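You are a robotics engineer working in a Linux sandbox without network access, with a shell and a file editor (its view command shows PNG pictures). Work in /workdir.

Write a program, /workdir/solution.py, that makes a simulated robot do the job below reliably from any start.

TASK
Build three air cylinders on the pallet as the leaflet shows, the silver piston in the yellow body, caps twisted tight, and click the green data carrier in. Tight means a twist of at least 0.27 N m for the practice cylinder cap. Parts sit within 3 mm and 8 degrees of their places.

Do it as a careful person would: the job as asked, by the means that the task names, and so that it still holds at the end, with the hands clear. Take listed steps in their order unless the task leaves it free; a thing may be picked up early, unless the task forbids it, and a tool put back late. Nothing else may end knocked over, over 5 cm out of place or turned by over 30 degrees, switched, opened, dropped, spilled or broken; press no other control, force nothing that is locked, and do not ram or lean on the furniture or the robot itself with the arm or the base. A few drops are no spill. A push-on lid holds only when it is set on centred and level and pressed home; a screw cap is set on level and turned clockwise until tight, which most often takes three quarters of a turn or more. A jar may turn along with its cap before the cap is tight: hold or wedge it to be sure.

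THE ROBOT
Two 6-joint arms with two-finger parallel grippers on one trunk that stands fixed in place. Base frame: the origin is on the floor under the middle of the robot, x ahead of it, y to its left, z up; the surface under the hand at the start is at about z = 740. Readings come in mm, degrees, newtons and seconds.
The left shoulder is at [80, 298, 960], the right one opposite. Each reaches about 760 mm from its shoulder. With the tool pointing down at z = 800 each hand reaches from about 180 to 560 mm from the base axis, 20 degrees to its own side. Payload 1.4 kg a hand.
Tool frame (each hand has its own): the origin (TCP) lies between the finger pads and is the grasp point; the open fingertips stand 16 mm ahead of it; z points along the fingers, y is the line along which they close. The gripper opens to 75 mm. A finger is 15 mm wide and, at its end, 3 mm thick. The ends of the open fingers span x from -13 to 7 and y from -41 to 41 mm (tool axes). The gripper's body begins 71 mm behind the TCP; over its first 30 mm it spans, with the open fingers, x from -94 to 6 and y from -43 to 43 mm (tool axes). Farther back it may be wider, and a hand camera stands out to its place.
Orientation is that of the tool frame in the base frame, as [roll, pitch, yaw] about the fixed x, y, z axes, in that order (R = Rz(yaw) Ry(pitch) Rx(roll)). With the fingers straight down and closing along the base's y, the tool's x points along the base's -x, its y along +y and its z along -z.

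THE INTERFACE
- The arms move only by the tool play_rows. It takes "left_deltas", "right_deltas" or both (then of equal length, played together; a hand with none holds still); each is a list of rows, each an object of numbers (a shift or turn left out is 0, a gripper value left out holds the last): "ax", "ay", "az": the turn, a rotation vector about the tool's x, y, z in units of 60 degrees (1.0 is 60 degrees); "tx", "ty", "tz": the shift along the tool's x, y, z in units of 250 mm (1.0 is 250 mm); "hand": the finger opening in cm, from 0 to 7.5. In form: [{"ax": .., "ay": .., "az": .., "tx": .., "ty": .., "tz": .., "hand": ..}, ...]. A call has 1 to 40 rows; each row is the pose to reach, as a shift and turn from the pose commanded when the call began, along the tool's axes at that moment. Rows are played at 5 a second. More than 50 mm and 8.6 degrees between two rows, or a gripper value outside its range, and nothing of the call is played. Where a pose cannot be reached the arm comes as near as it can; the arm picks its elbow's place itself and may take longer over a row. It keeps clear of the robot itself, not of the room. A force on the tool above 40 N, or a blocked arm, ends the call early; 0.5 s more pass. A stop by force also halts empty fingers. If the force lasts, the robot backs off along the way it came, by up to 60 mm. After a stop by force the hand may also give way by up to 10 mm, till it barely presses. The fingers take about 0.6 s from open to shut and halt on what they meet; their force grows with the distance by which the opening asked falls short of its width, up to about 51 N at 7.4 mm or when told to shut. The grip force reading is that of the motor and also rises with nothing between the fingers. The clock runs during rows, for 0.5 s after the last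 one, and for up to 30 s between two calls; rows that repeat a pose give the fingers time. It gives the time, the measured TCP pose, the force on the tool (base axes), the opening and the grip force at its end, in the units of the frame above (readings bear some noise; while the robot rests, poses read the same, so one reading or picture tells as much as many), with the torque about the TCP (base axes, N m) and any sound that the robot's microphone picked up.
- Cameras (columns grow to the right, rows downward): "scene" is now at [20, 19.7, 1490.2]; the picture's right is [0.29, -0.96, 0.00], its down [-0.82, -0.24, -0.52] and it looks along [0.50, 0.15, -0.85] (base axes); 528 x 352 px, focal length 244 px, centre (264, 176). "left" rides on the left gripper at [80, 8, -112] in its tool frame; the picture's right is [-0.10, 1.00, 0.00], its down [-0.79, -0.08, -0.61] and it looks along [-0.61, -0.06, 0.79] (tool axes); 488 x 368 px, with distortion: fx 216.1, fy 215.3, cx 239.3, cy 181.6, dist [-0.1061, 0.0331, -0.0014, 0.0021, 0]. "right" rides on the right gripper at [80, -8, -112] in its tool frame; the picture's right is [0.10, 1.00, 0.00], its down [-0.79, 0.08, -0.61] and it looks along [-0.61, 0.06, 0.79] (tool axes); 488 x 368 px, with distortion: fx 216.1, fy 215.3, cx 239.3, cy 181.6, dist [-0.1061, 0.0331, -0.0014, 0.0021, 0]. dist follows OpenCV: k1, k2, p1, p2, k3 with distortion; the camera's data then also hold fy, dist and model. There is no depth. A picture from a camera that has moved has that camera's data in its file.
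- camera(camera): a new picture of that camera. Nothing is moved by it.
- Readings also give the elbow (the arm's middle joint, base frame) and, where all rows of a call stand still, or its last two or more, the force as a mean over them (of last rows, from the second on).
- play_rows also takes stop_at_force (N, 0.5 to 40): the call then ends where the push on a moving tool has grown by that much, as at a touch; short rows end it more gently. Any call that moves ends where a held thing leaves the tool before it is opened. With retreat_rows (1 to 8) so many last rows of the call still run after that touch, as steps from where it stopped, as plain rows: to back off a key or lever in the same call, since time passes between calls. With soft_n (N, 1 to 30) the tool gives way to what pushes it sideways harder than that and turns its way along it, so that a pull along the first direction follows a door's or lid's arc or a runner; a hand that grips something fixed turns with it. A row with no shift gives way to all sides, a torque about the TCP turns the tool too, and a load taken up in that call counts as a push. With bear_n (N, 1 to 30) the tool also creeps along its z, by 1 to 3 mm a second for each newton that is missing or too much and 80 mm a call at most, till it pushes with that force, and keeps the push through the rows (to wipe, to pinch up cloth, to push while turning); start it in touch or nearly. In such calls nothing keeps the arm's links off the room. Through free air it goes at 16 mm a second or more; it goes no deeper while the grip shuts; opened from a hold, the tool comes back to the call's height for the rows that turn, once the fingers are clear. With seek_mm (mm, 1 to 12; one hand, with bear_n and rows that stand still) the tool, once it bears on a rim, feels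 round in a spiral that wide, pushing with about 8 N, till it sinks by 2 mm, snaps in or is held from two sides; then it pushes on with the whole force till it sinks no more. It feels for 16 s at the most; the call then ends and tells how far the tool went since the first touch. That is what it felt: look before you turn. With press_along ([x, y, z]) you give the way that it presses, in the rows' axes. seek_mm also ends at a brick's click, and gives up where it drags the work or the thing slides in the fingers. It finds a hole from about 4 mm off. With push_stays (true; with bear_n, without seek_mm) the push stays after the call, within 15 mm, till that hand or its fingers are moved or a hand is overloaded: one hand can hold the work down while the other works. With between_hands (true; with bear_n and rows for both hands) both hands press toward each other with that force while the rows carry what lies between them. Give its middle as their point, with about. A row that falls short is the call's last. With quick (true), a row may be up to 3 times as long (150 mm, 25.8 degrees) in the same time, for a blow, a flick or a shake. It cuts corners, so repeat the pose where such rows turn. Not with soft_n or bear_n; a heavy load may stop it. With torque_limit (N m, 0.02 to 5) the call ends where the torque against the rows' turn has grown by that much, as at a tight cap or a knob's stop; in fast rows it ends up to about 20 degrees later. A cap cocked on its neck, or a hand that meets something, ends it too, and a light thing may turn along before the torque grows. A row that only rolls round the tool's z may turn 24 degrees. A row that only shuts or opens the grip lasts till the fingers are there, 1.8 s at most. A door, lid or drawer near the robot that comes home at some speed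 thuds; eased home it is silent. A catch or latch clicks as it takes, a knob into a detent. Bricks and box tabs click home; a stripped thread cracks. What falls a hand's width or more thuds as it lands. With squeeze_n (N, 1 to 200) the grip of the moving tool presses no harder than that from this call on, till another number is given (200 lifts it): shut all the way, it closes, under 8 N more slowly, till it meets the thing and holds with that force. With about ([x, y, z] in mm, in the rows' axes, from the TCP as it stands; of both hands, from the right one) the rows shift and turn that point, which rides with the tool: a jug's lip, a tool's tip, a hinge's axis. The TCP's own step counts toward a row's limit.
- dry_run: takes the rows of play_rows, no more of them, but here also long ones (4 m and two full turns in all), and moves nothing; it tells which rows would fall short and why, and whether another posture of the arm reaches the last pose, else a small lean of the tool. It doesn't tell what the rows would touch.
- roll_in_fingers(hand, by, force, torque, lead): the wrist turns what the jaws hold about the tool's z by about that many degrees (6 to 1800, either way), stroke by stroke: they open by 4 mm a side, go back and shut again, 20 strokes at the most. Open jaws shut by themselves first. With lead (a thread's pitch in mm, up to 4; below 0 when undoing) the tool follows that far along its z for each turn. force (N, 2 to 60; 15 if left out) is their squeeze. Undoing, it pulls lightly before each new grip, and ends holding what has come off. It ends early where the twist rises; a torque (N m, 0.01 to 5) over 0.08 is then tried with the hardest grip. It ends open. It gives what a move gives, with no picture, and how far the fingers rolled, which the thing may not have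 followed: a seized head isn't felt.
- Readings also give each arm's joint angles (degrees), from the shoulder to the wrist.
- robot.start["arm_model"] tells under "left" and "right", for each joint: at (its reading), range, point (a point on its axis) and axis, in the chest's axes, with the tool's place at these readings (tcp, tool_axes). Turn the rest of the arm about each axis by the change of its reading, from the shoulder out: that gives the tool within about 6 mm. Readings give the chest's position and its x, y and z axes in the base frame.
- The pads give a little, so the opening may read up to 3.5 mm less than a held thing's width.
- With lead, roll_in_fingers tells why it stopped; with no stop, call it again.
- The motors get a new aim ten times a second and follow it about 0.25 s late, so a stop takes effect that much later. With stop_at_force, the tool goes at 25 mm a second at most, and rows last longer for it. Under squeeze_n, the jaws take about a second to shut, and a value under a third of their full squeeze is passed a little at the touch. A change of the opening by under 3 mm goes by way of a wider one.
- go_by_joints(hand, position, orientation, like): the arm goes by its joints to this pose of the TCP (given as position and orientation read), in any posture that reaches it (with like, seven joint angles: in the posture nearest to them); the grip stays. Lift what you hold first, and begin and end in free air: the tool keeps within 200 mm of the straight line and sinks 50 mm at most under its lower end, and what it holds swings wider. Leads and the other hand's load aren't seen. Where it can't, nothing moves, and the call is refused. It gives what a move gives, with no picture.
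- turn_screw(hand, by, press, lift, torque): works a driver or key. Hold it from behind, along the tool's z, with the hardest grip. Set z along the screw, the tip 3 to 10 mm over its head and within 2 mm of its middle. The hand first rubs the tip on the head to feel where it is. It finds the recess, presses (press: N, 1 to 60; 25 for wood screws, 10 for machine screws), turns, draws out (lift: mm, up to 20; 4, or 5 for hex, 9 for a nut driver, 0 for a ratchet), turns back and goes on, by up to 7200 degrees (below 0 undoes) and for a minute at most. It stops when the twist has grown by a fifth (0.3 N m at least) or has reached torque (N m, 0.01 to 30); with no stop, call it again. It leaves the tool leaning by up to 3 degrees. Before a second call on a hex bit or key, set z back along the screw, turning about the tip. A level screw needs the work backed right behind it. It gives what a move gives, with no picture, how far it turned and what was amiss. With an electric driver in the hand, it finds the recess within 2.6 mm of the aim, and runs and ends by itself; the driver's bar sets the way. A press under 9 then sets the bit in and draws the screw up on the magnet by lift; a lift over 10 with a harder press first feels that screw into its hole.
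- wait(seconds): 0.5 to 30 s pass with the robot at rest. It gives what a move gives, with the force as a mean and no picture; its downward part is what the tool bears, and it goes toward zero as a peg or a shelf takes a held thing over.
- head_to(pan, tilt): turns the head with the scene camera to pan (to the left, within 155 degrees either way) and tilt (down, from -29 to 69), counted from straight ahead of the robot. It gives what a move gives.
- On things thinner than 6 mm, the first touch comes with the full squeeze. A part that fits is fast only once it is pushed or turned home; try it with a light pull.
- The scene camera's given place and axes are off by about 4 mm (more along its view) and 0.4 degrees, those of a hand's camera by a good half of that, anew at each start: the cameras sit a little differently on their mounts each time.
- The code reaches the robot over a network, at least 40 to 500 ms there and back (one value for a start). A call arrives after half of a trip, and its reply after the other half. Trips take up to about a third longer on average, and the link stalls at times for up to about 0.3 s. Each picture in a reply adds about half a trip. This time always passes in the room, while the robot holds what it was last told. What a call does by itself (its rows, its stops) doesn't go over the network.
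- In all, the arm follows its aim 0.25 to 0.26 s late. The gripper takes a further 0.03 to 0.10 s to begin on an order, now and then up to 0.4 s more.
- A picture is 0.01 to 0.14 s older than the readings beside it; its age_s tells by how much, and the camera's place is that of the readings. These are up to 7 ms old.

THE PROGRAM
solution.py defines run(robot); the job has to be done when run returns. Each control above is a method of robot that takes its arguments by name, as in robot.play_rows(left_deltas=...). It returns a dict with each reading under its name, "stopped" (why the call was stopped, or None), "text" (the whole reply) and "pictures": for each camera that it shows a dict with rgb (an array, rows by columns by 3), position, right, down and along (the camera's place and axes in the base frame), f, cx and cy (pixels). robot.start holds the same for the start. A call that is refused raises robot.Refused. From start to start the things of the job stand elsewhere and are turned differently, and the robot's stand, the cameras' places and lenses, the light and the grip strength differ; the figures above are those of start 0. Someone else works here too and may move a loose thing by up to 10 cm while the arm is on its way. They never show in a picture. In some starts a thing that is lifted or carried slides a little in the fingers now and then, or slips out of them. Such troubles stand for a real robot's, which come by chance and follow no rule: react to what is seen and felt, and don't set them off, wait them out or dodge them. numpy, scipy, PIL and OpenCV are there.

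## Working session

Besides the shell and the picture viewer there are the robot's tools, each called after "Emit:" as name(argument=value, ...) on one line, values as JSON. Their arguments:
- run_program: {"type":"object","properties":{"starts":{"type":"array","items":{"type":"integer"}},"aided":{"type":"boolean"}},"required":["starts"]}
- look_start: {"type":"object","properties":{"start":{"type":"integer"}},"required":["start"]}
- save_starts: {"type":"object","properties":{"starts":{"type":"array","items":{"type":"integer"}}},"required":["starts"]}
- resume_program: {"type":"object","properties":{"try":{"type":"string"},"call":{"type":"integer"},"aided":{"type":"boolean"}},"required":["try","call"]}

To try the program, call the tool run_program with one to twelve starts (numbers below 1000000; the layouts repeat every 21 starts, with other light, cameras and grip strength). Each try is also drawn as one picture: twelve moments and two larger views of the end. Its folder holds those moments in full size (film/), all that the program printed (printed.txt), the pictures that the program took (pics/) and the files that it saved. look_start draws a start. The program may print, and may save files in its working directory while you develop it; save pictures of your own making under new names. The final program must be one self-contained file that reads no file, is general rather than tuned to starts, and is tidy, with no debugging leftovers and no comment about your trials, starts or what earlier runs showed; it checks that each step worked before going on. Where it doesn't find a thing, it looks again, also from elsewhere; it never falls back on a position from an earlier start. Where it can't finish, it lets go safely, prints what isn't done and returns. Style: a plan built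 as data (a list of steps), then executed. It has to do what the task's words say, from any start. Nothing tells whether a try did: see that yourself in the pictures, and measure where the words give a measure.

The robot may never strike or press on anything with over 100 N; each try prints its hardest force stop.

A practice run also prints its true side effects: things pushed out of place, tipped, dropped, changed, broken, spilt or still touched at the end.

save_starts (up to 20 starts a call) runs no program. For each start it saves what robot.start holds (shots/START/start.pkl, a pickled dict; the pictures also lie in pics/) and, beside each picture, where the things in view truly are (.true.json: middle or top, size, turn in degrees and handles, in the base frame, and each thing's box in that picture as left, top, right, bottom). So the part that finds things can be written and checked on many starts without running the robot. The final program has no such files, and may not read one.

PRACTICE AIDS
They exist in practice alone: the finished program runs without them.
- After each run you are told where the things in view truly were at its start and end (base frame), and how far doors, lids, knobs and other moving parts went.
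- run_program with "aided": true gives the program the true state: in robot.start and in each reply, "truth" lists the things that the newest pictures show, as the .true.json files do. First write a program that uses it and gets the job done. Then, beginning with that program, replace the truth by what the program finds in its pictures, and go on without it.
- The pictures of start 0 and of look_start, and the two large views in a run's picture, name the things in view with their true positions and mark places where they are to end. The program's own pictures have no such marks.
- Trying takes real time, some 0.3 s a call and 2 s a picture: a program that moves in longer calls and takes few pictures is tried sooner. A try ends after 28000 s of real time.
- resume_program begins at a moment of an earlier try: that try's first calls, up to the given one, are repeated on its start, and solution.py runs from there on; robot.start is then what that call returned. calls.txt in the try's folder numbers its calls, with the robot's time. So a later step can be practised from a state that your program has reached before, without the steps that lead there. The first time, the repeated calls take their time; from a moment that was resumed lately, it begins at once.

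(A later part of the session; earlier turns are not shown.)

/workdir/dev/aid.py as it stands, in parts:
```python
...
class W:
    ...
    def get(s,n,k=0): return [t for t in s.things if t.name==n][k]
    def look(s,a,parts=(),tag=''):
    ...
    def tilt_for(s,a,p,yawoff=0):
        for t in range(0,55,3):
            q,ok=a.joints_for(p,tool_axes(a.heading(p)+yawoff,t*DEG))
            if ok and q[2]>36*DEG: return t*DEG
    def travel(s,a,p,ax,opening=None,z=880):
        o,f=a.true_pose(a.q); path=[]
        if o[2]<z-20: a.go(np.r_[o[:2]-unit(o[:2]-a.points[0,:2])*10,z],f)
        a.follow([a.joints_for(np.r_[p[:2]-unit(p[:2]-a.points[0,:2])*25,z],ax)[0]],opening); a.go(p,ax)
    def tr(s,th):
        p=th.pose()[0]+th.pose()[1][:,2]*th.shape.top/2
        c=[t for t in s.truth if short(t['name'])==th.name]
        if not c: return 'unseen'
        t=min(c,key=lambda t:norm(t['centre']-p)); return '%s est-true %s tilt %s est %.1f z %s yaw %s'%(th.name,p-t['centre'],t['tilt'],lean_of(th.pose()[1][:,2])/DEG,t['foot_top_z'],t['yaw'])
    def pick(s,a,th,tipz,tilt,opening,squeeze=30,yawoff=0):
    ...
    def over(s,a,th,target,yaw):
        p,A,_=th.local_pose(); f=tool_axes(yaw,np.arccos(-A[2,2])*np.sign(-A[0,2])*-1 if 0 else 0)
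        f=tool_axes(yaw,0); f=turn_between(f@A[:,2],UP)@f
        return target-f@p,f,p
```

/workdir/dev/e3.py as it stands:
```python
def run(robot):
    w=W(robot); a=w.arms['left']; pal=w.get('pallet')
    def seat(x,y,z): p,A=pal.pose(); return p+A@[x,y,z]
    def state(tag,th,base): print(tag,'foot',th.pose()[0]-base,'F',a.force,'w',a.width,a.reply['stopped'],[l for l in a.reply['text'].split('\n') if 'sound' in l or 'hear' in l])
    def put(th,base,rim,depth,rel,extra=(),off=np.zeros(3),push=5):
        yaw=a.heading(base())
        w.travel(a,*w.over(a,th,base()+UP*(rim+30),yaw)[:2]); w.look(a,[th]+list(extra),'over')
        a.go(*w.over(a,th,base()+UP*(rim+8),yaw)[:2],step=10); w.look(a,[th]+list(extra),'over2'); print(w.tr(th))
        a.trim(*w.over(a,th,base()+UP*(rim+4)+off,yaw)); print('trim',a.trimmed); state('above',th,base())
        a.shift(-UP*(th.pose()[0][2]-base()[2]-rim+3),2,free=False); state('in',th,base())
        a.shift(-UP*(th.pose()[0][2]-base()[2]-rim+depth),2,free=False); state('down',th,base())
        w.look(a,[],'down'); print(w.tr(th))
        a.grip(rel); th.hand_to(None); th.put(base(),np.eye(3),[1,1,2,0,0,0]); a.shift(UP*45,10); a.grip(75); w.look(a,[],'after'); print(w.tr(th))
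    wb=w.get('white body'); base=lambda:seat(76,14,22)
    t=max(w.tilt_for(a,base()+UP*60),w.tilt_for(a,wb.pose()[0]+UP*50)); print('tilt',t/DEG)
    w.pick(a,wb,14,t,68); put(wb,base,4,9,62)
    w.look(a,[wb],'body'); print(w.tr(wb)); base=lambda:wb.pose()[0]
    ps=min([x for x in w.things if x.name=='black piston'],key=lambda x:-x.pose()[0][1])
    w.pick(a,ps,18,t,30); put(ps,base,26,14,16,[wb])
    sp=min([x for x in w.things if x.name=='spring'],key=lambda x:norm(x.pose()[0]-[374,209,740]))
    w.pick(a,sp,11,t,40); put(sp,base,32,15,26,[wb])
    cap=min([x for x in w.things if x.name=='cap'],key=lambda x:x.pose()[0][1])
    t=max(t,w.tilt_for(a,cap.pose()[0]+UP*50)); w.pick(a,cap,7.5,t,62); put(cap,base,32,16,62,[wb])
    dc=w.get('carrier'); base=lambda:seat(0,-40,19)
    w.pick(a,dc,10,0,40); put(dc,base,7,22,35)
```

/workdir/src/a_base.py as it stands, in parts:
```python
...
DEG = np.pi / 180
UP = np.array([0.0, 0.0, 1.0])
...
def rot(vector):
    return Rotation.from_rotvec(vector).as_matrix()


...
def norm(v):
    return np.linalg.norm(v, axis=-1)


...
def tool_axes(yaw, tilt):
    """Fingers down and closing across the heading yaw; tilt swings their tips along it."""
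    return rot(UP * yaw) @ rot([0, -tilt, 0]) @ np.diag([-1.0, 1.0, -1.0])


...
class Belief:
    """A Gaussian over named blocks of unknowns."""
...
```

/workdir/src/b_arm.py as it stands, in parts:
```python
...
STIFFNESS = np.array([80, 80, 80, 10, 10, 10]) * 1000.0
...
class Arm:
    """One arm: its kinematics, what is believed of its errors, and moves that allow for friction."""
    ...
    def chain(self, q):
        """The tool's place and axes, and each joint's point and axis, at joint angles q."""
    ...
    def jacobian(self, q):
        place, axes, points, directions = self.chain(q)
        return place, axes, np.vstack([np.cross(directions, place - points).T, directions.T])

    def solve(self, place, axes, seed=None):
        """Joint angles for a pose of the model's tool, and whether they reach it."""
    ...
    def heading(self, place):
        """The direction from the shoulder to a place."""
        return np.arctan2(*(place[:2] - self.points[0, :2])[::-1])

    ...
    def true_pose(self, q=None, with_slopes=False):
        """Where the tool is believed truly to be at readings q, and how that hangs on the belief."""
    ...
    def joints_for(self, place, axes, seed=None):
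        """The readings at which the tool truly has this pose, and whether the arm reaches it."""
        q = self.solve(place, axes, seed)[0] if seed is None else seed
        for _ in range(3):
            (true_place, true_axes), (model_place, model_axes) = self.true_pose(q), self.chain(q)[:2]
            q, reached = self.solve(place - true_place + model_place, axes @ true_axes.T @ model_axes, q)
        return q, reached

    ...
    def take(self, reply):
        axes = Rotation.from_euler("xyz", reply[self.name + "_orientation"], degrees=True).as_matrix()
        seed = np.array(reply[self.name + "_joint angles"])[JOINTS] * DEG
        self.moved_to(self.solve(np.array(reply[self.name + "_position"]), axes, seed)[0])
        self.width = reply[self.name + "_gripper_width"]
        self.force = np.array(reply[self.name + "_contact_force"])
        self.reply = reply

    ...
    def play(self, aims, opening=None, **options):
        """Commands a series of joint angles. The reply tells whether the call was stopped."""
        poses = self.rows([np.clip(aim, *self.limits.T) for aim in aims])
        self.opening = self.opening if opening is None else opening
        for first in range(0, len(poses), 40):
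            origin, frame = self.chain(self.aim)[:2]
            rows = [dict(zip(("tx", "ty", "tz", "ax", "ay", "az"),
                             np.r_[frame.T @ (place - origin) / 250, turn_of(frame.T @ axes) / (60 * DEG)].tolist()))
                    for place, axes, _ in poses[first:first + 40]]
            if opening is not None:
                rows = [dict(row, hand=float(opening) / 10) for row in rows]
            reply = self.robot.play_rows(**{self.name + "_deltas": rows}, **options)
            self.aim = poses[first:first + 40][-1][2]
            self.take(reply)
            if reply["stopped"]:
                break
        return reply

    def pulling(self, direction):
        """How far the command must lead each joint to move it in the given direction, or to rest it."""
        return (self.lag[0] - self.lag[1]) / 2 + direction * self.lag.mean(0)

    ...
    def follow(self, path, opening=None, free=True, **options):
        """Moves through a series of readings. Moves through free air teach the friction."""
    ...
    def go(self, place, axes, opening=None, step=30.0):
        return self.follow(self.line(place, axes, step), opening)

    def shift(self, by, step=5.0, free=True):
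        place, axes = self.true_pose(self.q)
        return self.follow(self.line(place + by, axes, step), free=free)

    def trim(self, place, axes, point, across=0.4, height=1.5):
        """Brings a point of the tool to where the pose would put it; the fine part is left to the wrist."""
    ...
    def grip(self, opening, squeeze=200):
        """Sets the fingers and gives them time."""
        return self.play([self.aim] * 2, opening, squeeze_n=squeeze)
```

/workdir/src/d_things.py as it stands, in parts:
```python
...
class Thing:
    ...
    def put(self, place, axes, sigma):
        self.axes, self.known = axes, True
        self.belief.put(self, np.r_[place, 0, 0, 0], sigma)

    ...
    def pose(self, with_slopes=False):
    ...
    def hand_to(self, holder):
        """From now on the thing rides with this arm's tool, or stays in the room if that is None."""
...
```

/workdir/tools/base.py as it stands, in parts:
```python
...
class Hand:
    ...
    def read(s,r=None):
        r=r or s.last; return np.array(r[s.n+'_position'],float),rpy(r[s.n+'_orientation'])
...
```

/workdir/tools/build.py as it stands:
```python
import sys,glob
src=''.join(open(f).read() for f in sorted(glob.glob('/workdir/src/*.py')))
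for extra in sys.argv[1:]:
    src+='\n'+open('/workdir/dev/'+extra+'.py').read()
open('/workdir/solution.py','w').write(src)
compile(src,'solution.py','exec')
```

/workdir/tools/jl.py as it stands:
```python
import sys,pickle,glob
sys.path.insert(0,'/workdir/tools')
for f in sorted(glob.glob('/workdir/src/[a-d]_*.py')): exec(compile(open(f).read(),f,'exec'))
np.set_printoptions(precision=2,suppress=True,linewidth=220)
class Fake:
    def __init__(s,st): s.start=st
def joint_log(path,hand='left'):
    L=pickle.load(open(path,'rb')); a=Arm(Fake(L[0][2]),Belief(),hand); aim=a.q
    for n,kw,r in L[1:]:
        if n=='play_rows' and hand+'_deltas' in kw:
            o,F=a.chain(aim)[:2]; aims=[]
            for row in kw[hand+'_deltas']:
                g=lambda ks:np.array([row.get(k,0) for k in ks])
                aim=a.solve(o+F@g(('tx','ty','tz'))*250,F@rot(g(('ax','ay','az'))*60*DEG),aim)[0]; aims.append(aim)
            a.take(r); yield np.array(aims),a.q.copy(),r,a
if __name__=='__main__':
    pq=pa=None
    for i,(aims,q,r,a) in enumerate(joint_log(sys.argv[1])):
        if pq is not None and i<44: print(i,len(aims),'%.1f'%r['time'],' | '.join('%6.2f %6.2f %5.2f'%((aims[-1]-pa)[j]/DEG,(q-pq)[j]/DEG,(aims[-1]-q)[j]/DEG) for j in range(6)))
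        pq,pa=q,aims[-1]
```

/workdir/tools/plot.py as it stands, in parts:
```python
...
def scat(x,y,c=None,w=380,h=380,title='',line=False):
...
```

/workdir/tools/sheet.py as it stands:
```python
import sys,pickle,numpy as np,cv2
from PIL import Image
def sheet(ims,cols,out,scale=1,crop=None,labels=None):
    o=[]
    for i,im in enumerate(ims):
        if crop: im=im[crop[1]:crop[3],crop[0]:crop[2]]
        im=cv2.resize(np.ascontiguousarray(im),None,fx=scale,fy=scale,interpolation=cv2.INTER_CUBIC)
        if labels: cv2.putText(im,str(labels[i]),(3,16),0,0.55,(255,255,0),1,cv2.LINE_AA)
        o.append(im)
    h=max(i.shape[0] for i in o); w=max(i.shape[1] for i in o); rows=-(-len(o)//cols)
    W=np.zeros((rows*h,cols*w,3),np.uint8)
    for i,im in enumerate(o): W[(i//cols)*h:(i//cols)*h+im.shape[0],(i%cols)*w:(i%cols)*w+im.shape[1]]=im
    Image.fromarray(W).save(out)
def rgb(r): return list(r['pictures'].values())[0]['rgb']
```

View /workdir/tmp/a.png

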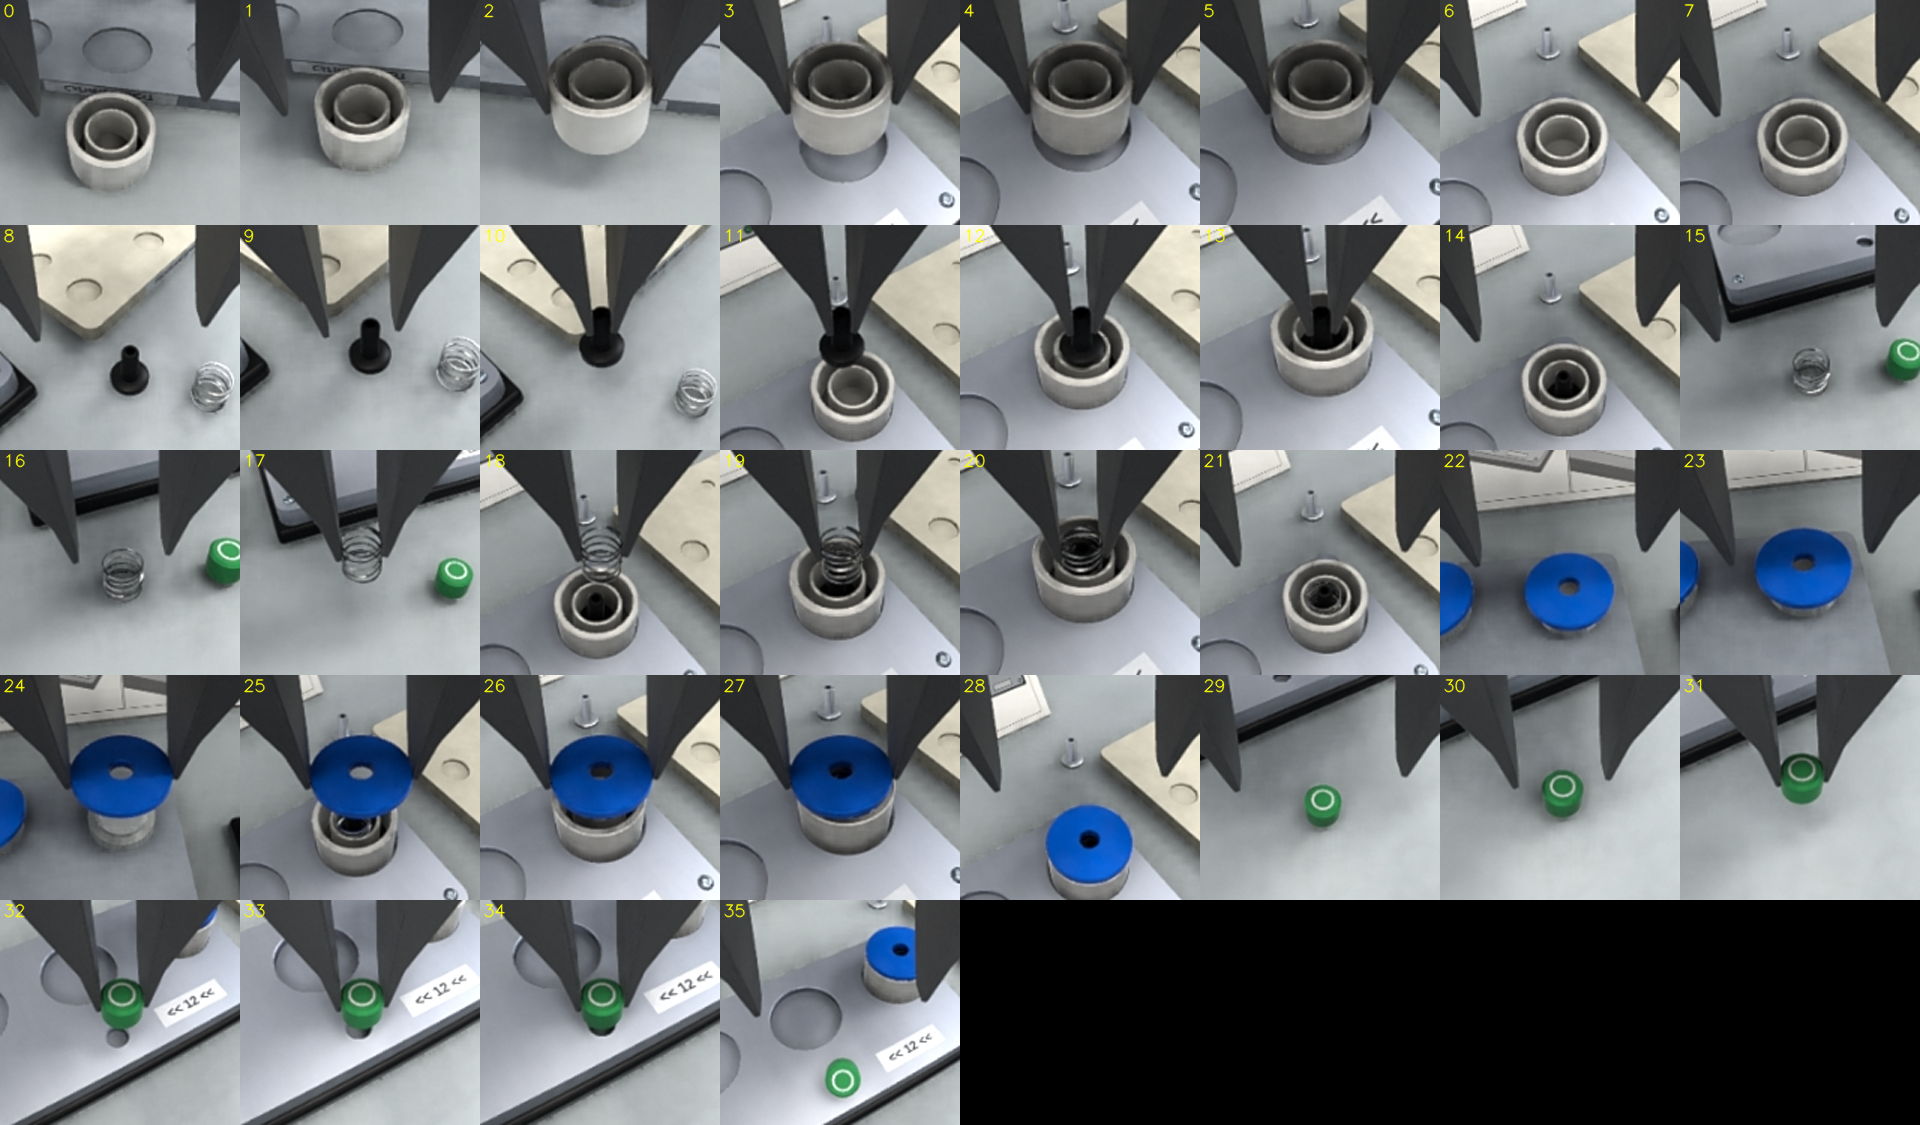

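```bash
cd /workdir; python - <<'E'
import pickle
L=pickle.load(open('runs/010_start0/log.pkl','rb'))
for i,(n,k,r) in enumerate(L):
    if r.get('stopped'): print(i,n,r['stopped'],r.get('time'),len(k.get('left_deltas',[])),r.get('left_position'))
    ex=[l for l in r['text'].split('\n') if not any(l.startswith(p) for p in('time','left','right','chest','head'))]
    if ex and n=='play_rows': print(i,ex)
E
grep -n -i "force\|stop" runs/010_start0/calls.txt | head -5; sed -n 1,6p runs/010_start0/calls.txt | cut -c1-200; ls runs/010_start0
```

```text
164 play_rows stopped in row 1 (left hand): the force on the tool passed its limit at 40 N (the readings are from after the stop); the commanded pose is now the measured one 249.2 2 [462.1, 122.8, 784.7]
164 ['stops so far: 1, the hardest at 40 N', 'stopped in row 1 (left hand): the force on the tool passed its limit at 40 N (the readings are from after the stop); the commanded pose is now the measured one']
165 ['stops so far: 1, the hardest at 40 N']
166 ['stops so far: 1, the hardest at 40 N']
1 2.2 s play_rows
2 6.3 s play_rows
3 7.9 s head_to
4 8.3 s camera
5 10.7 s play_rows
6 12.5 s play_rows
calls.txt
film
film.png
log.pkl
pics
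printed.txt
solution.py
```

```bash
cd /workdir; python - <<'E'
s=open('src/b_arm.py').read()
s=s.replace('''            if reply["stopped"]:
                break
''','''            if reply["stopped"]:
                self.aim, self.way = self.q, np.zeros(6)
                break
''')
open('src/b_arm.py','w').write(s)
s=open('dev/e3.py').read()
i=s.index("    ps=min(")
s=s[:i].replace("a.grip(rel);","a.shift(UP*1,free=False); a.grip(rel);")+'''    cap=min([x for x in w.things if x.name=='cap'],key=lambda x:x.pose()[0][1])
    t=max(t,w.tilt_for(a,cap.pose()[0]+UP*50)); w.pick(a,cap,9.5,t,62,squeeze=200)
    th=cap; yaw=a.heading(base())+30*DEG; rim=30
    w.travel(a,*w.over(a,th,base()+UP*(rim+30),yaw)[:2]); w.look(a,[th,wb],'over')
    a.go(*w.over(a,th,base()+UP*(rim+8),yaw)[:2],step=10); w.look(a,[th,wb],'over2'); print(w.tr(th))
    a.trim(*w.over(a,th,base()+UP*(rim+4),yaw)); print('trim',a.trimmed); state('above',th,base())
    a.shift(-UP*(th.pose()[0][2]-base()[2]-rim+3),2,free=False); state('in',th,base())
    a.shift(-UP*(th.pose()[0][2]-base()[2]-23+6),2,free=False); state('down',th,base())
    w.look(a,[],'down'); print(w.tr(th)); print(w.tr(wb))
    def twist(by,press,n):
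        c=th.pose()[0]; o,f=a.true_pose(a.q); q=a.q
        for k in range(1,n+1):
            R=rot(-UP*by*k*DEG); q0=q; q,ok=a.joints_for(c+R@(o-c),R@f,q)
            J=a.jacobian(q)[2]; way=np.sign(q-q0)*(abs(q-q0)>.05*DEG)
            load=J.T@np.r_[0,0,-press,0,0,0]/STIFFNESS
            r=a.play([q+a.pulling(way)+load]*3); rr=robot.camera(camera='left'); w.truth=rr['truth']
            print(k*by,ok,'lag',(a.aim-a.q)/DEG,'F',a.force,'M',r['left_moment'],[(t['yaw'],t['foot_top_z'][1]) for t in w.truth if norm(np.array(t['centre'])[:2]-c[:2])<9],r['stopped'],[l for l in r['text'].split('\\n') if not any(l.startswith(p) for p in('time','left','right','chest','head'))])
    twist(8,5,11)
'''
open('dev/e4.py','w').write(s)
E
python tools/build.py aid e4 log
```

```text
(no output)
```

Emit:
run_program(starts=[0], aided=true)

```text
start 0: the program ran to its end; ended at 126 s after 88 calls; force stops 0; side effects: practice cap white is still touched; picture: runs/011_start0/film.png
truly, at the start (base frame, mm): practice pallet middle [490.0, 135.0, 754.0], turned -90.0 degrees; red practice cylinder body middle [558.0, 531.0, 755.0], turned -24.0 degrees; black practice piston middle [477.0, -264.0, 754.0], turned -2.0 degrees; practice spring middle [374.0, 209.0, 750.0], turned -38.0 degrees; yellow practice cylinder body middle [393.0, 520.0, 755.0], turned -164.0 degrees; silver practice piston middle [608.0, 6.0, 754.0], turned -43.0 degrees; practice spring middle [584.0, 194.0, 750.0], turned 44.0 degrees; white practice cylinder body middle [389.0, 378.0, 755.0], turned 120.0 degrees; black practice piston middle [402.0, -17.0, 754.0], turned 133.0 degrees; practice spring middle [361.0, -37.0, 750.0], turned 171.0 degrees; practice cylinder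 cap middle [552.0, 461.0, 768.0], turned -90.0 degrees; practice cylinder cap middle [552.0, 385.0, 768.0], turned -90.0 degrees; practice cylinder cap middle [552.0, 309.0, 768.0], turned -90.0 degrees; data carrier middle [361.0, 157.0, 750.0], turned 161.0 degrees; cylinder shell board middle [510.0, 385.0, 753.0], turned -90.0 degrees; piston and spring board middle [519.0, -116.0, 747.0], turned -88.0 degrees
truly, at the end (base frame, mm): practice pallet middle [490.0, 135.0, 754.0], turned -90.0 degrees; red practice cylinder body middle [558.0, 531.0, 755.0], turned -24.0 degrees; black practice piston middle [477.0, -264.0, 754.0], turned -2.0 degrees; yellow practice cylinder body middle [393.0, 520.0, 755.0], turned -164.0 degrees; silver practice piston middle [608.0, 6.0, 754.0], turned -43.0 degrees; white practice cylinder body middle [505.0, 62.0, 778.0], turned 64.0 degrees; black practice piston middle [402.0, -17.0, 754.0], turned 133.0 degrees; practice spring middle [361.0, -37.0, 750.0], turned 171.0 degrees; practice cylinder cap middle [552.0, 461.0, 768.0], turned -90.0 degrees; practice cylinder cap middle [552.0, 385.0, 768.0], turned -90.0 degrees; practice cylinder cap middle [505.0, 62.0, 792.0], turned -177.0 degrees; data carrier middle [361.0, 157.0, 750.0], turned 161.0 degrees; piston and spring board middle [519.0, -116.0, 747.0], turned -88.0 degrees; air cylinder leaflet middle [760.0, 204.0, 873.0], turned -86.0 degrees; cylinder shell board middle [510.0, 385.0, 753.0], turned -90.0 degrees
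ay([-0.74,  0.16, -0.53]))
grip 46.6 51.2 [ 2.95  0.2  26.53]
look held  pallet q0.70 n103 s1 [-0.5 -0.4 -0.2] shell  q0.53 n77 s6 [0.1 0.7 0.3] cap q0.64 n68 s0 [-0.1 -0.2  0.3]
cap est-true [-0.37  1.64 -0.12] tilt 0 est 0.8 z [795.0, 807.0] yaw -90.0 [ 2.97 -0.07 26.76]
look over  pallet q0.82 n229 s8 [ 2.7 -0.6  0.7] cap q0.59 n68 s0 [-0.  -0.   0.2] white  q0.70 n108 s5 [-0.6 -0.2  0.1]
look over2  pallet q0.83 n229 s2 [-0.4  0.5 -0.1] cap q0.66 n68 s0 [-0.1 -0.   0.2] white  q0.55 n87 s3 [-0.2 -0.3  0.1]
cap est-true [-3.1  -3.98  3.55] tilt 1 est 0.6 z [802.0, 815.0] yaw -90.0
trim (5, array([ 0.15, -0.71,  1.2 ]))
above foot [-0.15  0.71 32.8 ] F [-0.5 -1.  -1.8] w 46.6 None []
in foot [ 0.85 -0.42 28.3 ] F [ 0.  -1.   2.4] w 46.6 None []
down foot [ 2.04 -0.95 26.26] F [ 7.3 -4.6  8.6] w 46.6 None []
look down  pallet q0.86 n222 s1 [ 0.1 -0.5  0.5]
cap est-true [-2.34 -3.69  2.26] tilt 0 est 0.6 z [788.0, 800.0] yaw -90.0
white body est-true [-3.23 -3.7   1.31] tilt 0 est 0.0 z [762.0, 792.0] yaw 75.0
8 True lag [ 0.22  3.32 -0.33 -0.92 -0.34 -1.13] F [-11.4   6.8   4.5] M [0.16, 0.03, 0.13] [(74.0, 792.0), (-97.0, 801.0)] None []
16 True lag [ 0.18  3.47 -0.69 -0.92 -0.52 -1.11] F [-7.3  3.3  5.2] M [0.19, 0.08, 0.14] [(73.0, 792.0), (-105.0, 801.0)] None []
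24 True lag [ 0.26  2.48  0.68 -1.03 -0.65 -1.48] F [-10.8   5.7   4.8] M [0.04, -0.17, 0.16] [(72.0, 793.0), (-113.0, 798.0)] None []
32 True lag [ 0.21  2.62  0.37 -0.05 -0.78 -1.44] F [-10.5   5.4   3.8] M [0.09, -0.18, 0.17] [(71.0, 793.0), (-121.0, 798.0)] None []
40 True lag [ 0.17  2.55  0.52 -0.1  -0.93 -1.49] F [-0.2 -0.4  5.7] M [0.09, -0.15, 0.18] [(70.0, 793.0), (-129.0, 798.0)] None []
48 True lag [ 0.21  2.63  0.36 -0.1  -0.89 -1.37] F [-6.2  2.6  4.9] M [0.02, -0.15, 0.14] [(69.0, 793.0), (-137.0, 798.0)] None []
56 True lag [ 0.23  2.68  0.23  0.09 -1.08 -1.56] F [-1.8  0.4  6.4] M [0.14, -0.14, 0.16] [(68.0, 793.0), (-145.0, 798.0)] None []
64 True lag [ 0.28  2.73  0.19  0.11 -0.96 -1.63] F [-1.   0.5  6. ] M [0.1, -0.12, 0.14] [(67.0, 793.0), (-153.0, 798.0)] None []
72 True lag [ 0.18  1.6  -0.32  0.24 -1.21 -1.32] F [-12.7   6.8   1.1] M [0.08, -0.13, 0.13] [(66.0, 793.0), (-161.0, 798.0)] None []
80 True lag [ 0.22  1.45 -0.    0.19 -1.18 -1.4 ] F [-0.3 -0.3  3.1] M [0.05, -0.13, 0.14] [(65.0, 793.0), (-169.0, 798.0)] None []
88 True lag [ 0.26  1.36  1.04  0.02 -1.16 -1.35] F [-4.3  1.6  4. ] M [0.03, -0.19, 0.16] [(64.0, 794.0), (-177.0, 799.0)] None []
calls 89 cpu 5
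```

```bash
cd /workdir; python - <<'E'
s=open('dev/e4.py').read()
s=s.replace("seat(76,14,22)","seat(-76,14,22)").replace("yaw=a.heading(base())+30*DEG","yaw=a.heading(base())+50*DEG")
s=s.replace("    twist(8,5,11)\n",'''    for stroke_ in range(5):
        twist(16,8,6)
        a.follow([a.q]); a.grip(58); th.hand_to(None); w.look(a,[wb],'open'); print(w.tr(th),w.tr(wb))
        p,f=a.true_pose(); c=th.pose()[0]; 
        path=[a.q]
        for k in range(1,13): R=rot(UP*8*k*DEG); path.append(a.joints_for(c+R@(p-c)+UP*8*min(1,k/2),R@f,path[-1])[0])
        a.follow(path[1:],70); w.look(a,[wb],'back'); c2=wb.pose()[0]+UP*23
        a.trim(c2+R@(p-c),R@f,np.array([0,0,15.]),.7,.8); print(a.trimmed); th.put(c2,np.eye(3),[.3,.3,.3,0,0,0]); a.grip(0,200); th.hand_to(a); print('w',a.width)
''')
open('dev/e5.py','w').write(s)
E
python tools/build.py aid e5 log
```

```text
(no output)
```

Emit:
run_program(starts=[0], aided=true)

```text
start 0: the program ran to its end; ended at 300 s after 193 calls; force stops 0; side effects: none; picture: runs/012_start0/film.png
truly, at the start (base frame, mm): practice pallet middle [490.0, 135.0, 754.0], turned -90.0 degrees; red practice cylinder body middle [558.0, 531.0, 755.0], turned -24.0 degrees; black practice piston middle [477.0, -264.0, 754.0], turned -2.0 degrees; practice spring middle [374.0, 209.0, 750.0], turned -38.0 degrees; yellow practice cylinder body middle [393.0, 520.0, 755.0], turned -164.0 degrees; silver practice piston middle [608.0, 6.0, 754.0], turned -43.0 degrees; practice spring middle [584.0, 194.0, 750.0], turned 44.0 degrees; white practice cylinder body middle [389.0, 378.0, 755.0], turned 120.0 degrees; black practice piston middle [402.0, -17.0, 754.0], turned 133.0 degrees; practice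 spring middle [361.0, -37.0, 750.0], turned 171.0 degrees; practice cylinder cap middle [552.0, 461.0, 768.0], turned -90.0 degrees; practice cylinder cap middle [552.0, 385.0, 768.0], turned -90.0 degrees; practice cylinder cap middle [552.0, 309.0, 768.0], turned -90.0 degrees; data carrier middle [361.0, 157.0, 750.0], turned 161.0 degrees; cylinder shell board middle [510.0, 385.0, 753.0], turned -90.0 degrees; piston and spring board middle [519.0, -116.0, 747.0], turned -88.0 degrees
truly, at the end (base frame, mm): practice pallet middle [490.0, 135.0, 754.0], turned -90.0 degrees; red practice cylinder body middle [558.0, 531.0, 755.0], turned -24.0 degrees; black practice piston middle [477.0, -264.0, 754.0], turned -2.0 degrees; practice spring middle [374.0, 209.0, 750.0], turned -38.0 degrees; silver practice piston middle [608.0, 6.0, 754.0], turned -43.0 degrees; practice spring middle [584.0, 194.0, 750.0], turned 44.0 degrees; white practice cylinder body middle [504.0, 210.0, 777.0], turned 72.0 degrees; black practice piston middle [402.0, -17.0, 754.0], turned 133.0 degrees; practice cylinder cap middle [552.0, 461.0, 768.0], turned -90.0 degrees; practice cylinder cap middle [552.0, 385.0, 768.0], turned -90.0 degrees; practice cylinder cap middle [552.0, 309.0, 768.0], turned -90.0 degrees; data carrier middle [361.0, 157.0, 750.0], turned 161.0 degrees; cylinder shell board middle [510.0, 385.0, 753.0], turned -90.0 degrees; air cylinder leaflet middle [760.0, 204.0, 873.0], turned -86.0 degrees; piston and spring board middle [519.0, -116.0, 747.0], turned -88.0 degrees
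0, 774.0] yaw -90.0 white body est-true [-0.17  0.04 -1.  ] tilt 3 est 0.0 z [761.0, 795.0] yaw -155.0
look back  pallet q0.78 n118 s1 [0.2 0.8 0.6] shell  q0.74 n164 s3 [-0.3 -0.4  0.6] white  q0.27 n49 s0 [ 0.1  0.  -0. ]
(4, array([-0.37, -0.65,  0.39]))
w 0.0
16 True lag [ 0.17  2.74 -0.89  0.94 -0.2  -1.55] F [-9.3  1.1  3.8] M [0.06, 0.04, 0.08] [(-72.0, 792.0)] None []
32 True lag [ 0.1   2.18 -0.58  0.45 -0.24 -1.31] F [-10.6   1.    2.7] M [0.09, -0.03, 0.11] [(-73.0, 792.0)] None []
48 True lag [ 0.08  2.33 -1.25  0.81 -0.49 -1.3 ] F [-10.9   1.4   2.6] M [0.11, -0.1, 0.08] [(-73.0, 792.0)] None []
64 True lag [ 0.18  1.87 -0.48  0.13  0.01 -1.36] F [-12.7   2.4   2. ] M [0.02, -0.13, 0.06] [(-81.0, 792.0)] None []
80 True lag [ 0.31  1.72 -0.13 -0.03  0.61 -1.  ] F [-8.4  1.7  1.6] M [-0.06, -0.1, 0.06] [(-91.0, 792.0)] None []
96 True lag [ 0.33 -1.18  0.54 -0.17  0.33 -1.13] F [ 9.2 -1.5 -0.9] M [-0.05, -0.07, 0.08] [(-98.0, 792.0)] None []
look open  pallet q0.62 n126 s3 [-1.5  0.  -0.1] white  q0.65 n55 s2 [ 0.2  0.3 -0.6]
cap est-true [-55.17 -97.92   4.61] tilt 0 est 1.8 z [762.0, 774.0] yaw -90.0 white body est-true [-0.18  0.04 -0.92] tilt 4 est 0.0 z [761.0, 796.0] yaw -92.0
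look back  pallet q0.69 n151 s1 [ 0.4  0.2 -0.1] shell  q0.73 n162 s13 [-0.9  0.3  1.1] white  q0.23 n44 s0 [-0. -0.  0.]
(5, array([-0.8 , -0.19,  0.25]))
w 0.0
16 True lag [ 0.29  3.17 -1.32  1.13  0.09 -1.37] F [-10.3   1.6   3.9] M [0.11, -0.07, 0.08] [(1.0, 792.0)] None []
32 True lag [ 0.16  2.58 -0.94  0.38 -0.3  -1.57] F [-12.1   1.4   2.8] M [0.11, 0.03, 0.12] [(1.0, 792.0)] None []
48 True lag [ 0.15  2.32 -0.88 -0.05  1.19 -1.45] F [-13.7   1.7   2.5] M [-0.08, -0.06, 0.14] [(0.0, 792.0)] None []
64 True lag [ 0.35  2.05 -0.36 -0.44  0.92 -1.41] F [-13.2   2.3   2.5] M [-0.11, -0.04, 0.1] [(-12.0, 792.0)] None []
80 True lag [ 0.46  2.37 -0.95  0.27  0.77 -1.15] F [-8.1  2.2  3.3] M [-0.08, -0.07, 0.13] [(-24.0, 792.0)] None []
96 True lag [ 0.39 -0.77  0.03 -0.2   0.28 -0.97] F [ 9.3 -2.3  1.3] M [-0.04, -0.06, 0.07] [(-31.0, 792.0)] None []
look open  pallet q0.63 n130 s1 [-0.7  0.1  0.1] white  q0.57 n55 s3 [ 0.3  0.4 -0.5]
cap est-true [-55.25 -97.53   5.7 ] tilt 0 est 1.4 z [762.0, 774.0] yaw -90.0 white body est-true [-1.17  1.05 -1.89] tilt 5 est 0.0 z [762.0, 796.0] yaw -26.0
look back  pallet q0.68 n153 s3 [ 1.1 -0.8 -0.8] shell  q0.75 n168 s6 [-0.7  0.3  0.7] white  q0.23 n47 s0 [0. 0. 0.]
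(6, array([-1.78,  0.31,  1.76]))
w 0.0
calls 194 cpu 8
```

```bash
cd /workdir; grep -v "^look" runs/012_start0/printed.txt | head -22| cut -c1-220; cat > tools/ps.py <<'E'
import sys; sys.path.insert(0,'/workdir/tools')
from sheet import *
L=pickle.load(open(sys.argv[1]+'/log.pkl','rb'))
P=[r['pictures'][k['camera']]['rgb'][::-1,::-1] for n,k,r in L if n=='camera' and k['camera']!='scene']
a,b=(int(v) for v in sys.argv[2].split(':')); m=int(sys.argv[3]) if len(sys.argv)>3 else 80
idx=list(range(len(P)))[a:b]
sheet([P[i] for i in idx],8,'/workdir/tmp/a.png',scale=120/m,crop=(250-m,215-m,250+m,210+m),labels=idx)
E
python tools/ps.py runs/012_start0 6:22
```

```text
tilt 0.0
trim (5, array([-0.59, -0.21, -1.4 ]))
grip 46.8 29.4 [ 0.64 -1.56 32.56]
white body est-true [-1.58  3.84 -0.46] tilt 0 est 0.5 z [780.0, 810.0] yaw 120.0 [-0.76 -0.28 34.83]
white body est-true [-1.5   1.68  1.71] tilt 1 est 0.4 z [773.0, 804.0] yaw 94.0
trim (6, array([ 1.55, -0.08, -6.16]))
above foot [ 1.97 -0.13 14.38] F [ 3.2 -0.2 -2.1] w 46.8 None []
in foot [-0.91  0.5   3.65] F [0.2 0.2 3. ] w 46.8 None []
down foot [-1.12  0.91  0.45] F [ 4.9 -1.   7.7] w 46.8 None []
white body est-true [-2.1   1.4   0.97] tilt 0 est 0.3 z [762.0, 792.0] yaw 94.0
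white body est-true [-0.27  0.44  0.02] tilt 0 est 0.0 z [762.0, 792.0] yaw 94.0
white body est-true [-1.22  0.93  0.6 ] tilt 0 est 0.0 z [762.0, 792.0] yaw 94.0
trim (6, array([-3.25,  0.02, -2.26]))
grip 0.0 35.2 [ 1.65 -0.15 28.82]
cap est-true [ 1.25  1.65 41.29] tilt 0 est 0.3 z [762.0, 774.0] yaw -90.0 [-0.19  0.   28.53]
cap est-true [ -45.25 -100.12   42.67] tilt 0 est 0.8 z [762.0, 774.0] yaw -90.0
trim (6, array([ 0.09, -0.49,  2.74]))
above foot [-0.49  0.38 31.55] F [-1.7  0.2 -3.9] w 0.0 None []
in foot [-0.11 -0.49 29.5 ] F [0.1 0.1 2. ] w 0.0 None []
down foot [ 0.38 -0.6  19.44] F [ 0.7 -0.1  3.2] w 0.0 None []
cap est-true [ -48.42 -100.36   18.92] tilt 0 est 0.4 z [762.0, 774.0] yaw -90.0
white body est-true [-0.78  0.05 -0.69] tilt 0 est 0.0 z [762.0, 792.0] yaw 94.0
```

View /workdir/tmp/a.png

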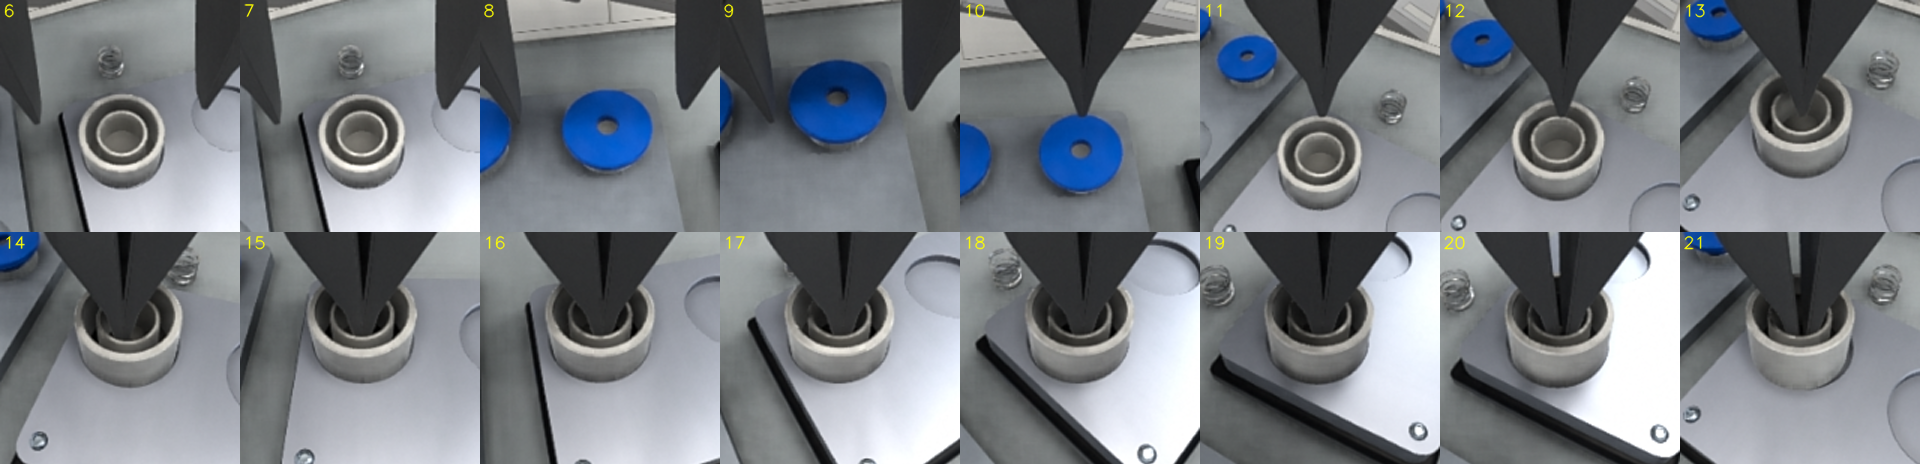

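```bash
cd /workdir; cat > tmp/f2.py <<'E'
import sys; sys.path.insert(0,'tools')
from jl import *; from plot import *; from sheet import *
D=[]
for run in ('007_start3','009_start3'):
  pq=None
  for aims,q,r,a in joint_log('runs/%s/log.pkl'%run):
    if run[:3]=='007' and r['time']>61: break
    J=a.jacobian(q)[2]; tau=J.T@np.r_[np.array(r['left_contact_force'])/1000,r['left_moment']]
    if pq is not None: D.append(((aims[-1]-q)/DEG,tau,(q-pq)/DEG))
    pq=q
D=np.array(D)
sheet([scat(D[:,0,j],D[:,1,j],np.clip(D[:,2,j],-.5,.5),title='j%d'%(j+1),w=450,h=400) for j in range(6)],3,'tmp/a.png')
E
python tmp/f2.py
```

```text
(no output)
```

View /workdir/tmp/a.png

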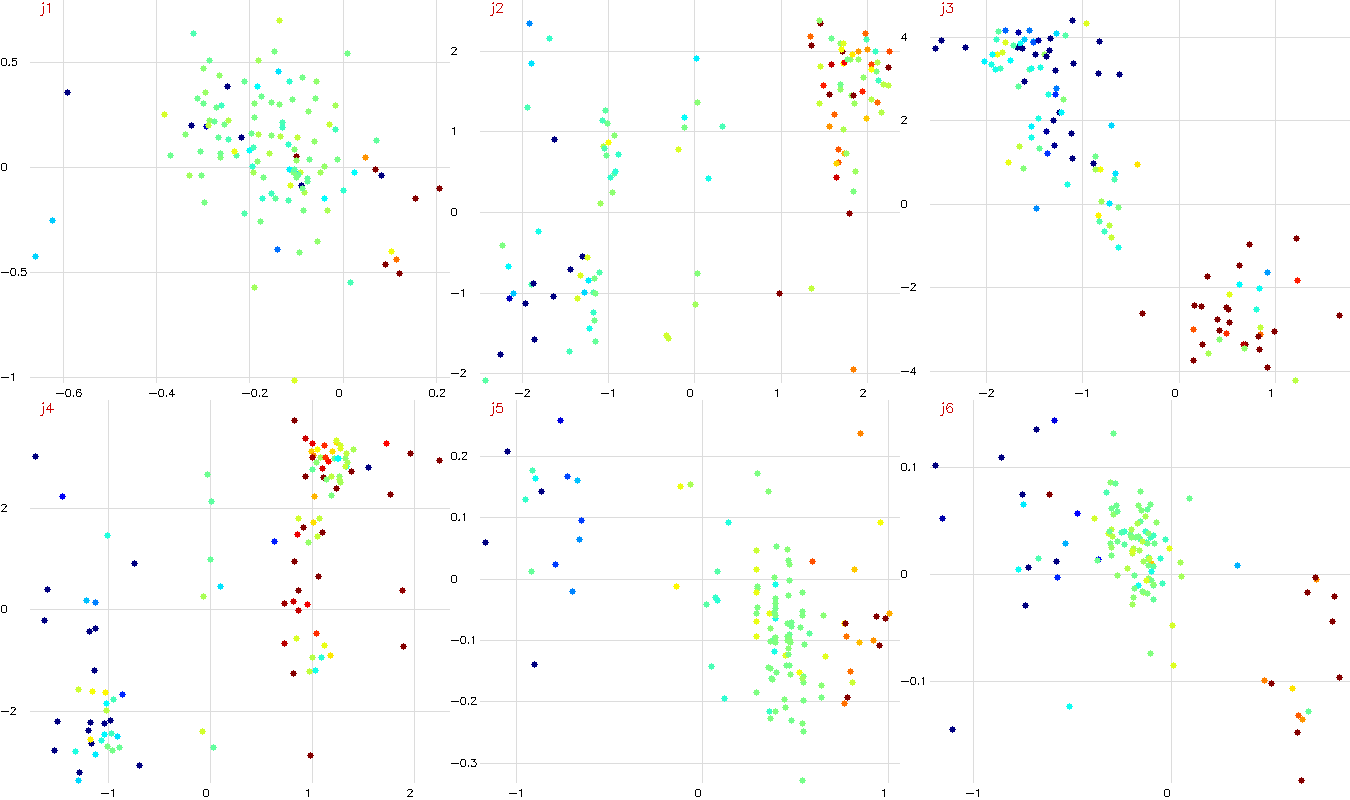

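```bash
cd /workdir; cat > tmp/f3.py <<'E'
import sys; sys.path.insert(0,'tools')
from jl import *; from plot import *; from sheet import *
D=[]
for run in ('007_start3','009_start3'):
  pq=None; way=np.zeros(6)
  for aims,q,r,a in joint_log('runs/%s/log.pkl'%run):
    if run[:3]=='007' and r['time']>61: break
    J=a.jacobian(q)[2].copy(); J[:3]/=1000
    if pq is not None:
        way=np.clip(way+(q-pq)/(.15*DEG),-1,1)
        D.append((J,(aims[-1]-q)/DEG,np.r_[r['left_contact_force'],r['left_moment']],way,(q-pq)/DEG))
    pq=q
for nm,mp in (('pinvpos',lambda J:np.linalg.pinv(J[:3].T)),('full',lambda J:np.linalg.inv(J.T)[:3]),('damp.05',lambda J:np.linalg.solve(J@J.T+.0025*np.eye(6),J)[:3]),('damp.1',lambda J:np.linalg.solve(J@J.T+.01*np.eye(6),J)[:3])):
  for fn,f in (('lag',lambda d:d[1]),('way',lambda d:d[3]),('both',None)):
    A=np.vstack([-mp(d[0])*f(d) if f else np.c_[-mp(d[0])*d[1],-mp(d[0])*d[3]] for d in D]); y=np.hstack([d[2][:3] for d in D])
    k=np.linalg.lstsq(A,y,rcond=None)[0]; print(nm,fn,k,(A@k-y).reshape(-1,3).std(0))
E
python tmp/f3.py
```

```text
pinvpos lag [ 0.93  0.43  3.47 -0.13 -0.1  -3.16] [4.27 1.48 1.59]
pinvpos way [ 0.22  0.92  4.97  0.18  0.01 -1.5 ] [4.85 1.8  1.57]
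pinvpos both [ 0.38  0.2   2.08 -0.23 -0.51 -3.33  0.21  0.53  2.8   0.55  0.19 -1.18] [3.91 1.38 1.39]
full lag [ 0.37  0.77  0.29  0.18 -0.31  0.05] [2.84 1.11 0.91]
full way [ 0.13  1.15  0.65 -0.   -0.16 -0.04] [3.5  1.27 1.11]
full both [-0.03  0.6   0.17  0.14  0.16  0.09  0.13  0.19  0.36 -0.12 -0.29 -0.06] [2.46 0.97 0.89]
damp.05 lag [ 0.37  0.93  0.43  0.29 -0.34  0.06] [2.78 1.1  0.96]
damp.05 way [ 0.13  1.42  0.88  0.07 -0.17 -0.04] [3.5  1.28 1.14]
damp.05 both [-0.03  0.72  0.25  0.23  0.13  0.09  0.13  0.26  0.47 -0.13 -0.28 -0.06] [2.41 0.95 0.86]
damp.1 lag [ 0.4   1.24  0.93  0.56 -0.39  0.07] [2.8  1.09 1.48]
damp.1 way [ 0.14  1.9   1.62  0.25 -0.2  -0.04] [3.61 1.32 1.61]
damp.1 both [-0.02  0.97  0.57  0.48  0.09  0.11  0.13  0.33  0.82 -0.17 -0.28 -0.06] [2.47 0.95 1.29]
```

```bash
cd /workdir; cat > dev/e6.py <<'E'
def run(robot):
    B=Belief(); a=Arm(robot,B,'left'); S=np.array([520,200,880.]); hd=a.heading(S)
    q=a.solve(S,tool_axes(hd,8*DEG))[0]; print(q/DEG); a.follow([q])
    d=np.array([0,.5,-1,.5,0,0])*DEG
    def gbj(aim):
        p,R=a.chain(aim)[:2]; r=robot.go_by_joints(hand='left',position=p.tolist(),orientation=Rotation.from_matrix(R).as_euler('xyz',degrees=True).tolist()); a.aim=aim; a.take(r)
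    for mode in ('rows','joints','back','slow'):
        a.play([q-4*d]*2); a.play([q+4*d]*2); o=[]; t=a.reply['time']
        for k in range(12):
            aim=q+(4+.25*(k+1))*d
            if mode=='rows': a.play([aim]*2)
            if mode=='joints': gbj(aim)
            if mode=='back': a.play([aim-7*d]*2+[aim]*2)
            if mode=='slow': a.play([aim-7*d]*2+[aim-x*d for x in (3,2,1.5,1,.5,0,0)])
            o.append((a.aim-a.q)[1:4]/DEG)
        print(mode,a.reply['time']-t); print(np.array(o).T)
    for j in (0,1,4):
        e=np.eye(6)[j]*DEG; a.play([q-4*e]*2); a.play([q+3*e]*2); o=[]
        for k in range(12):
            a.play([q+(3+.12*(k+1))*e]*2); o.append((a.aim-a.q)/DEG)
        print('j',j+1); print(np.array(o).T[sorted({j,2})])
E
python tools/build.py e6 log
```

```text
(no output)
```

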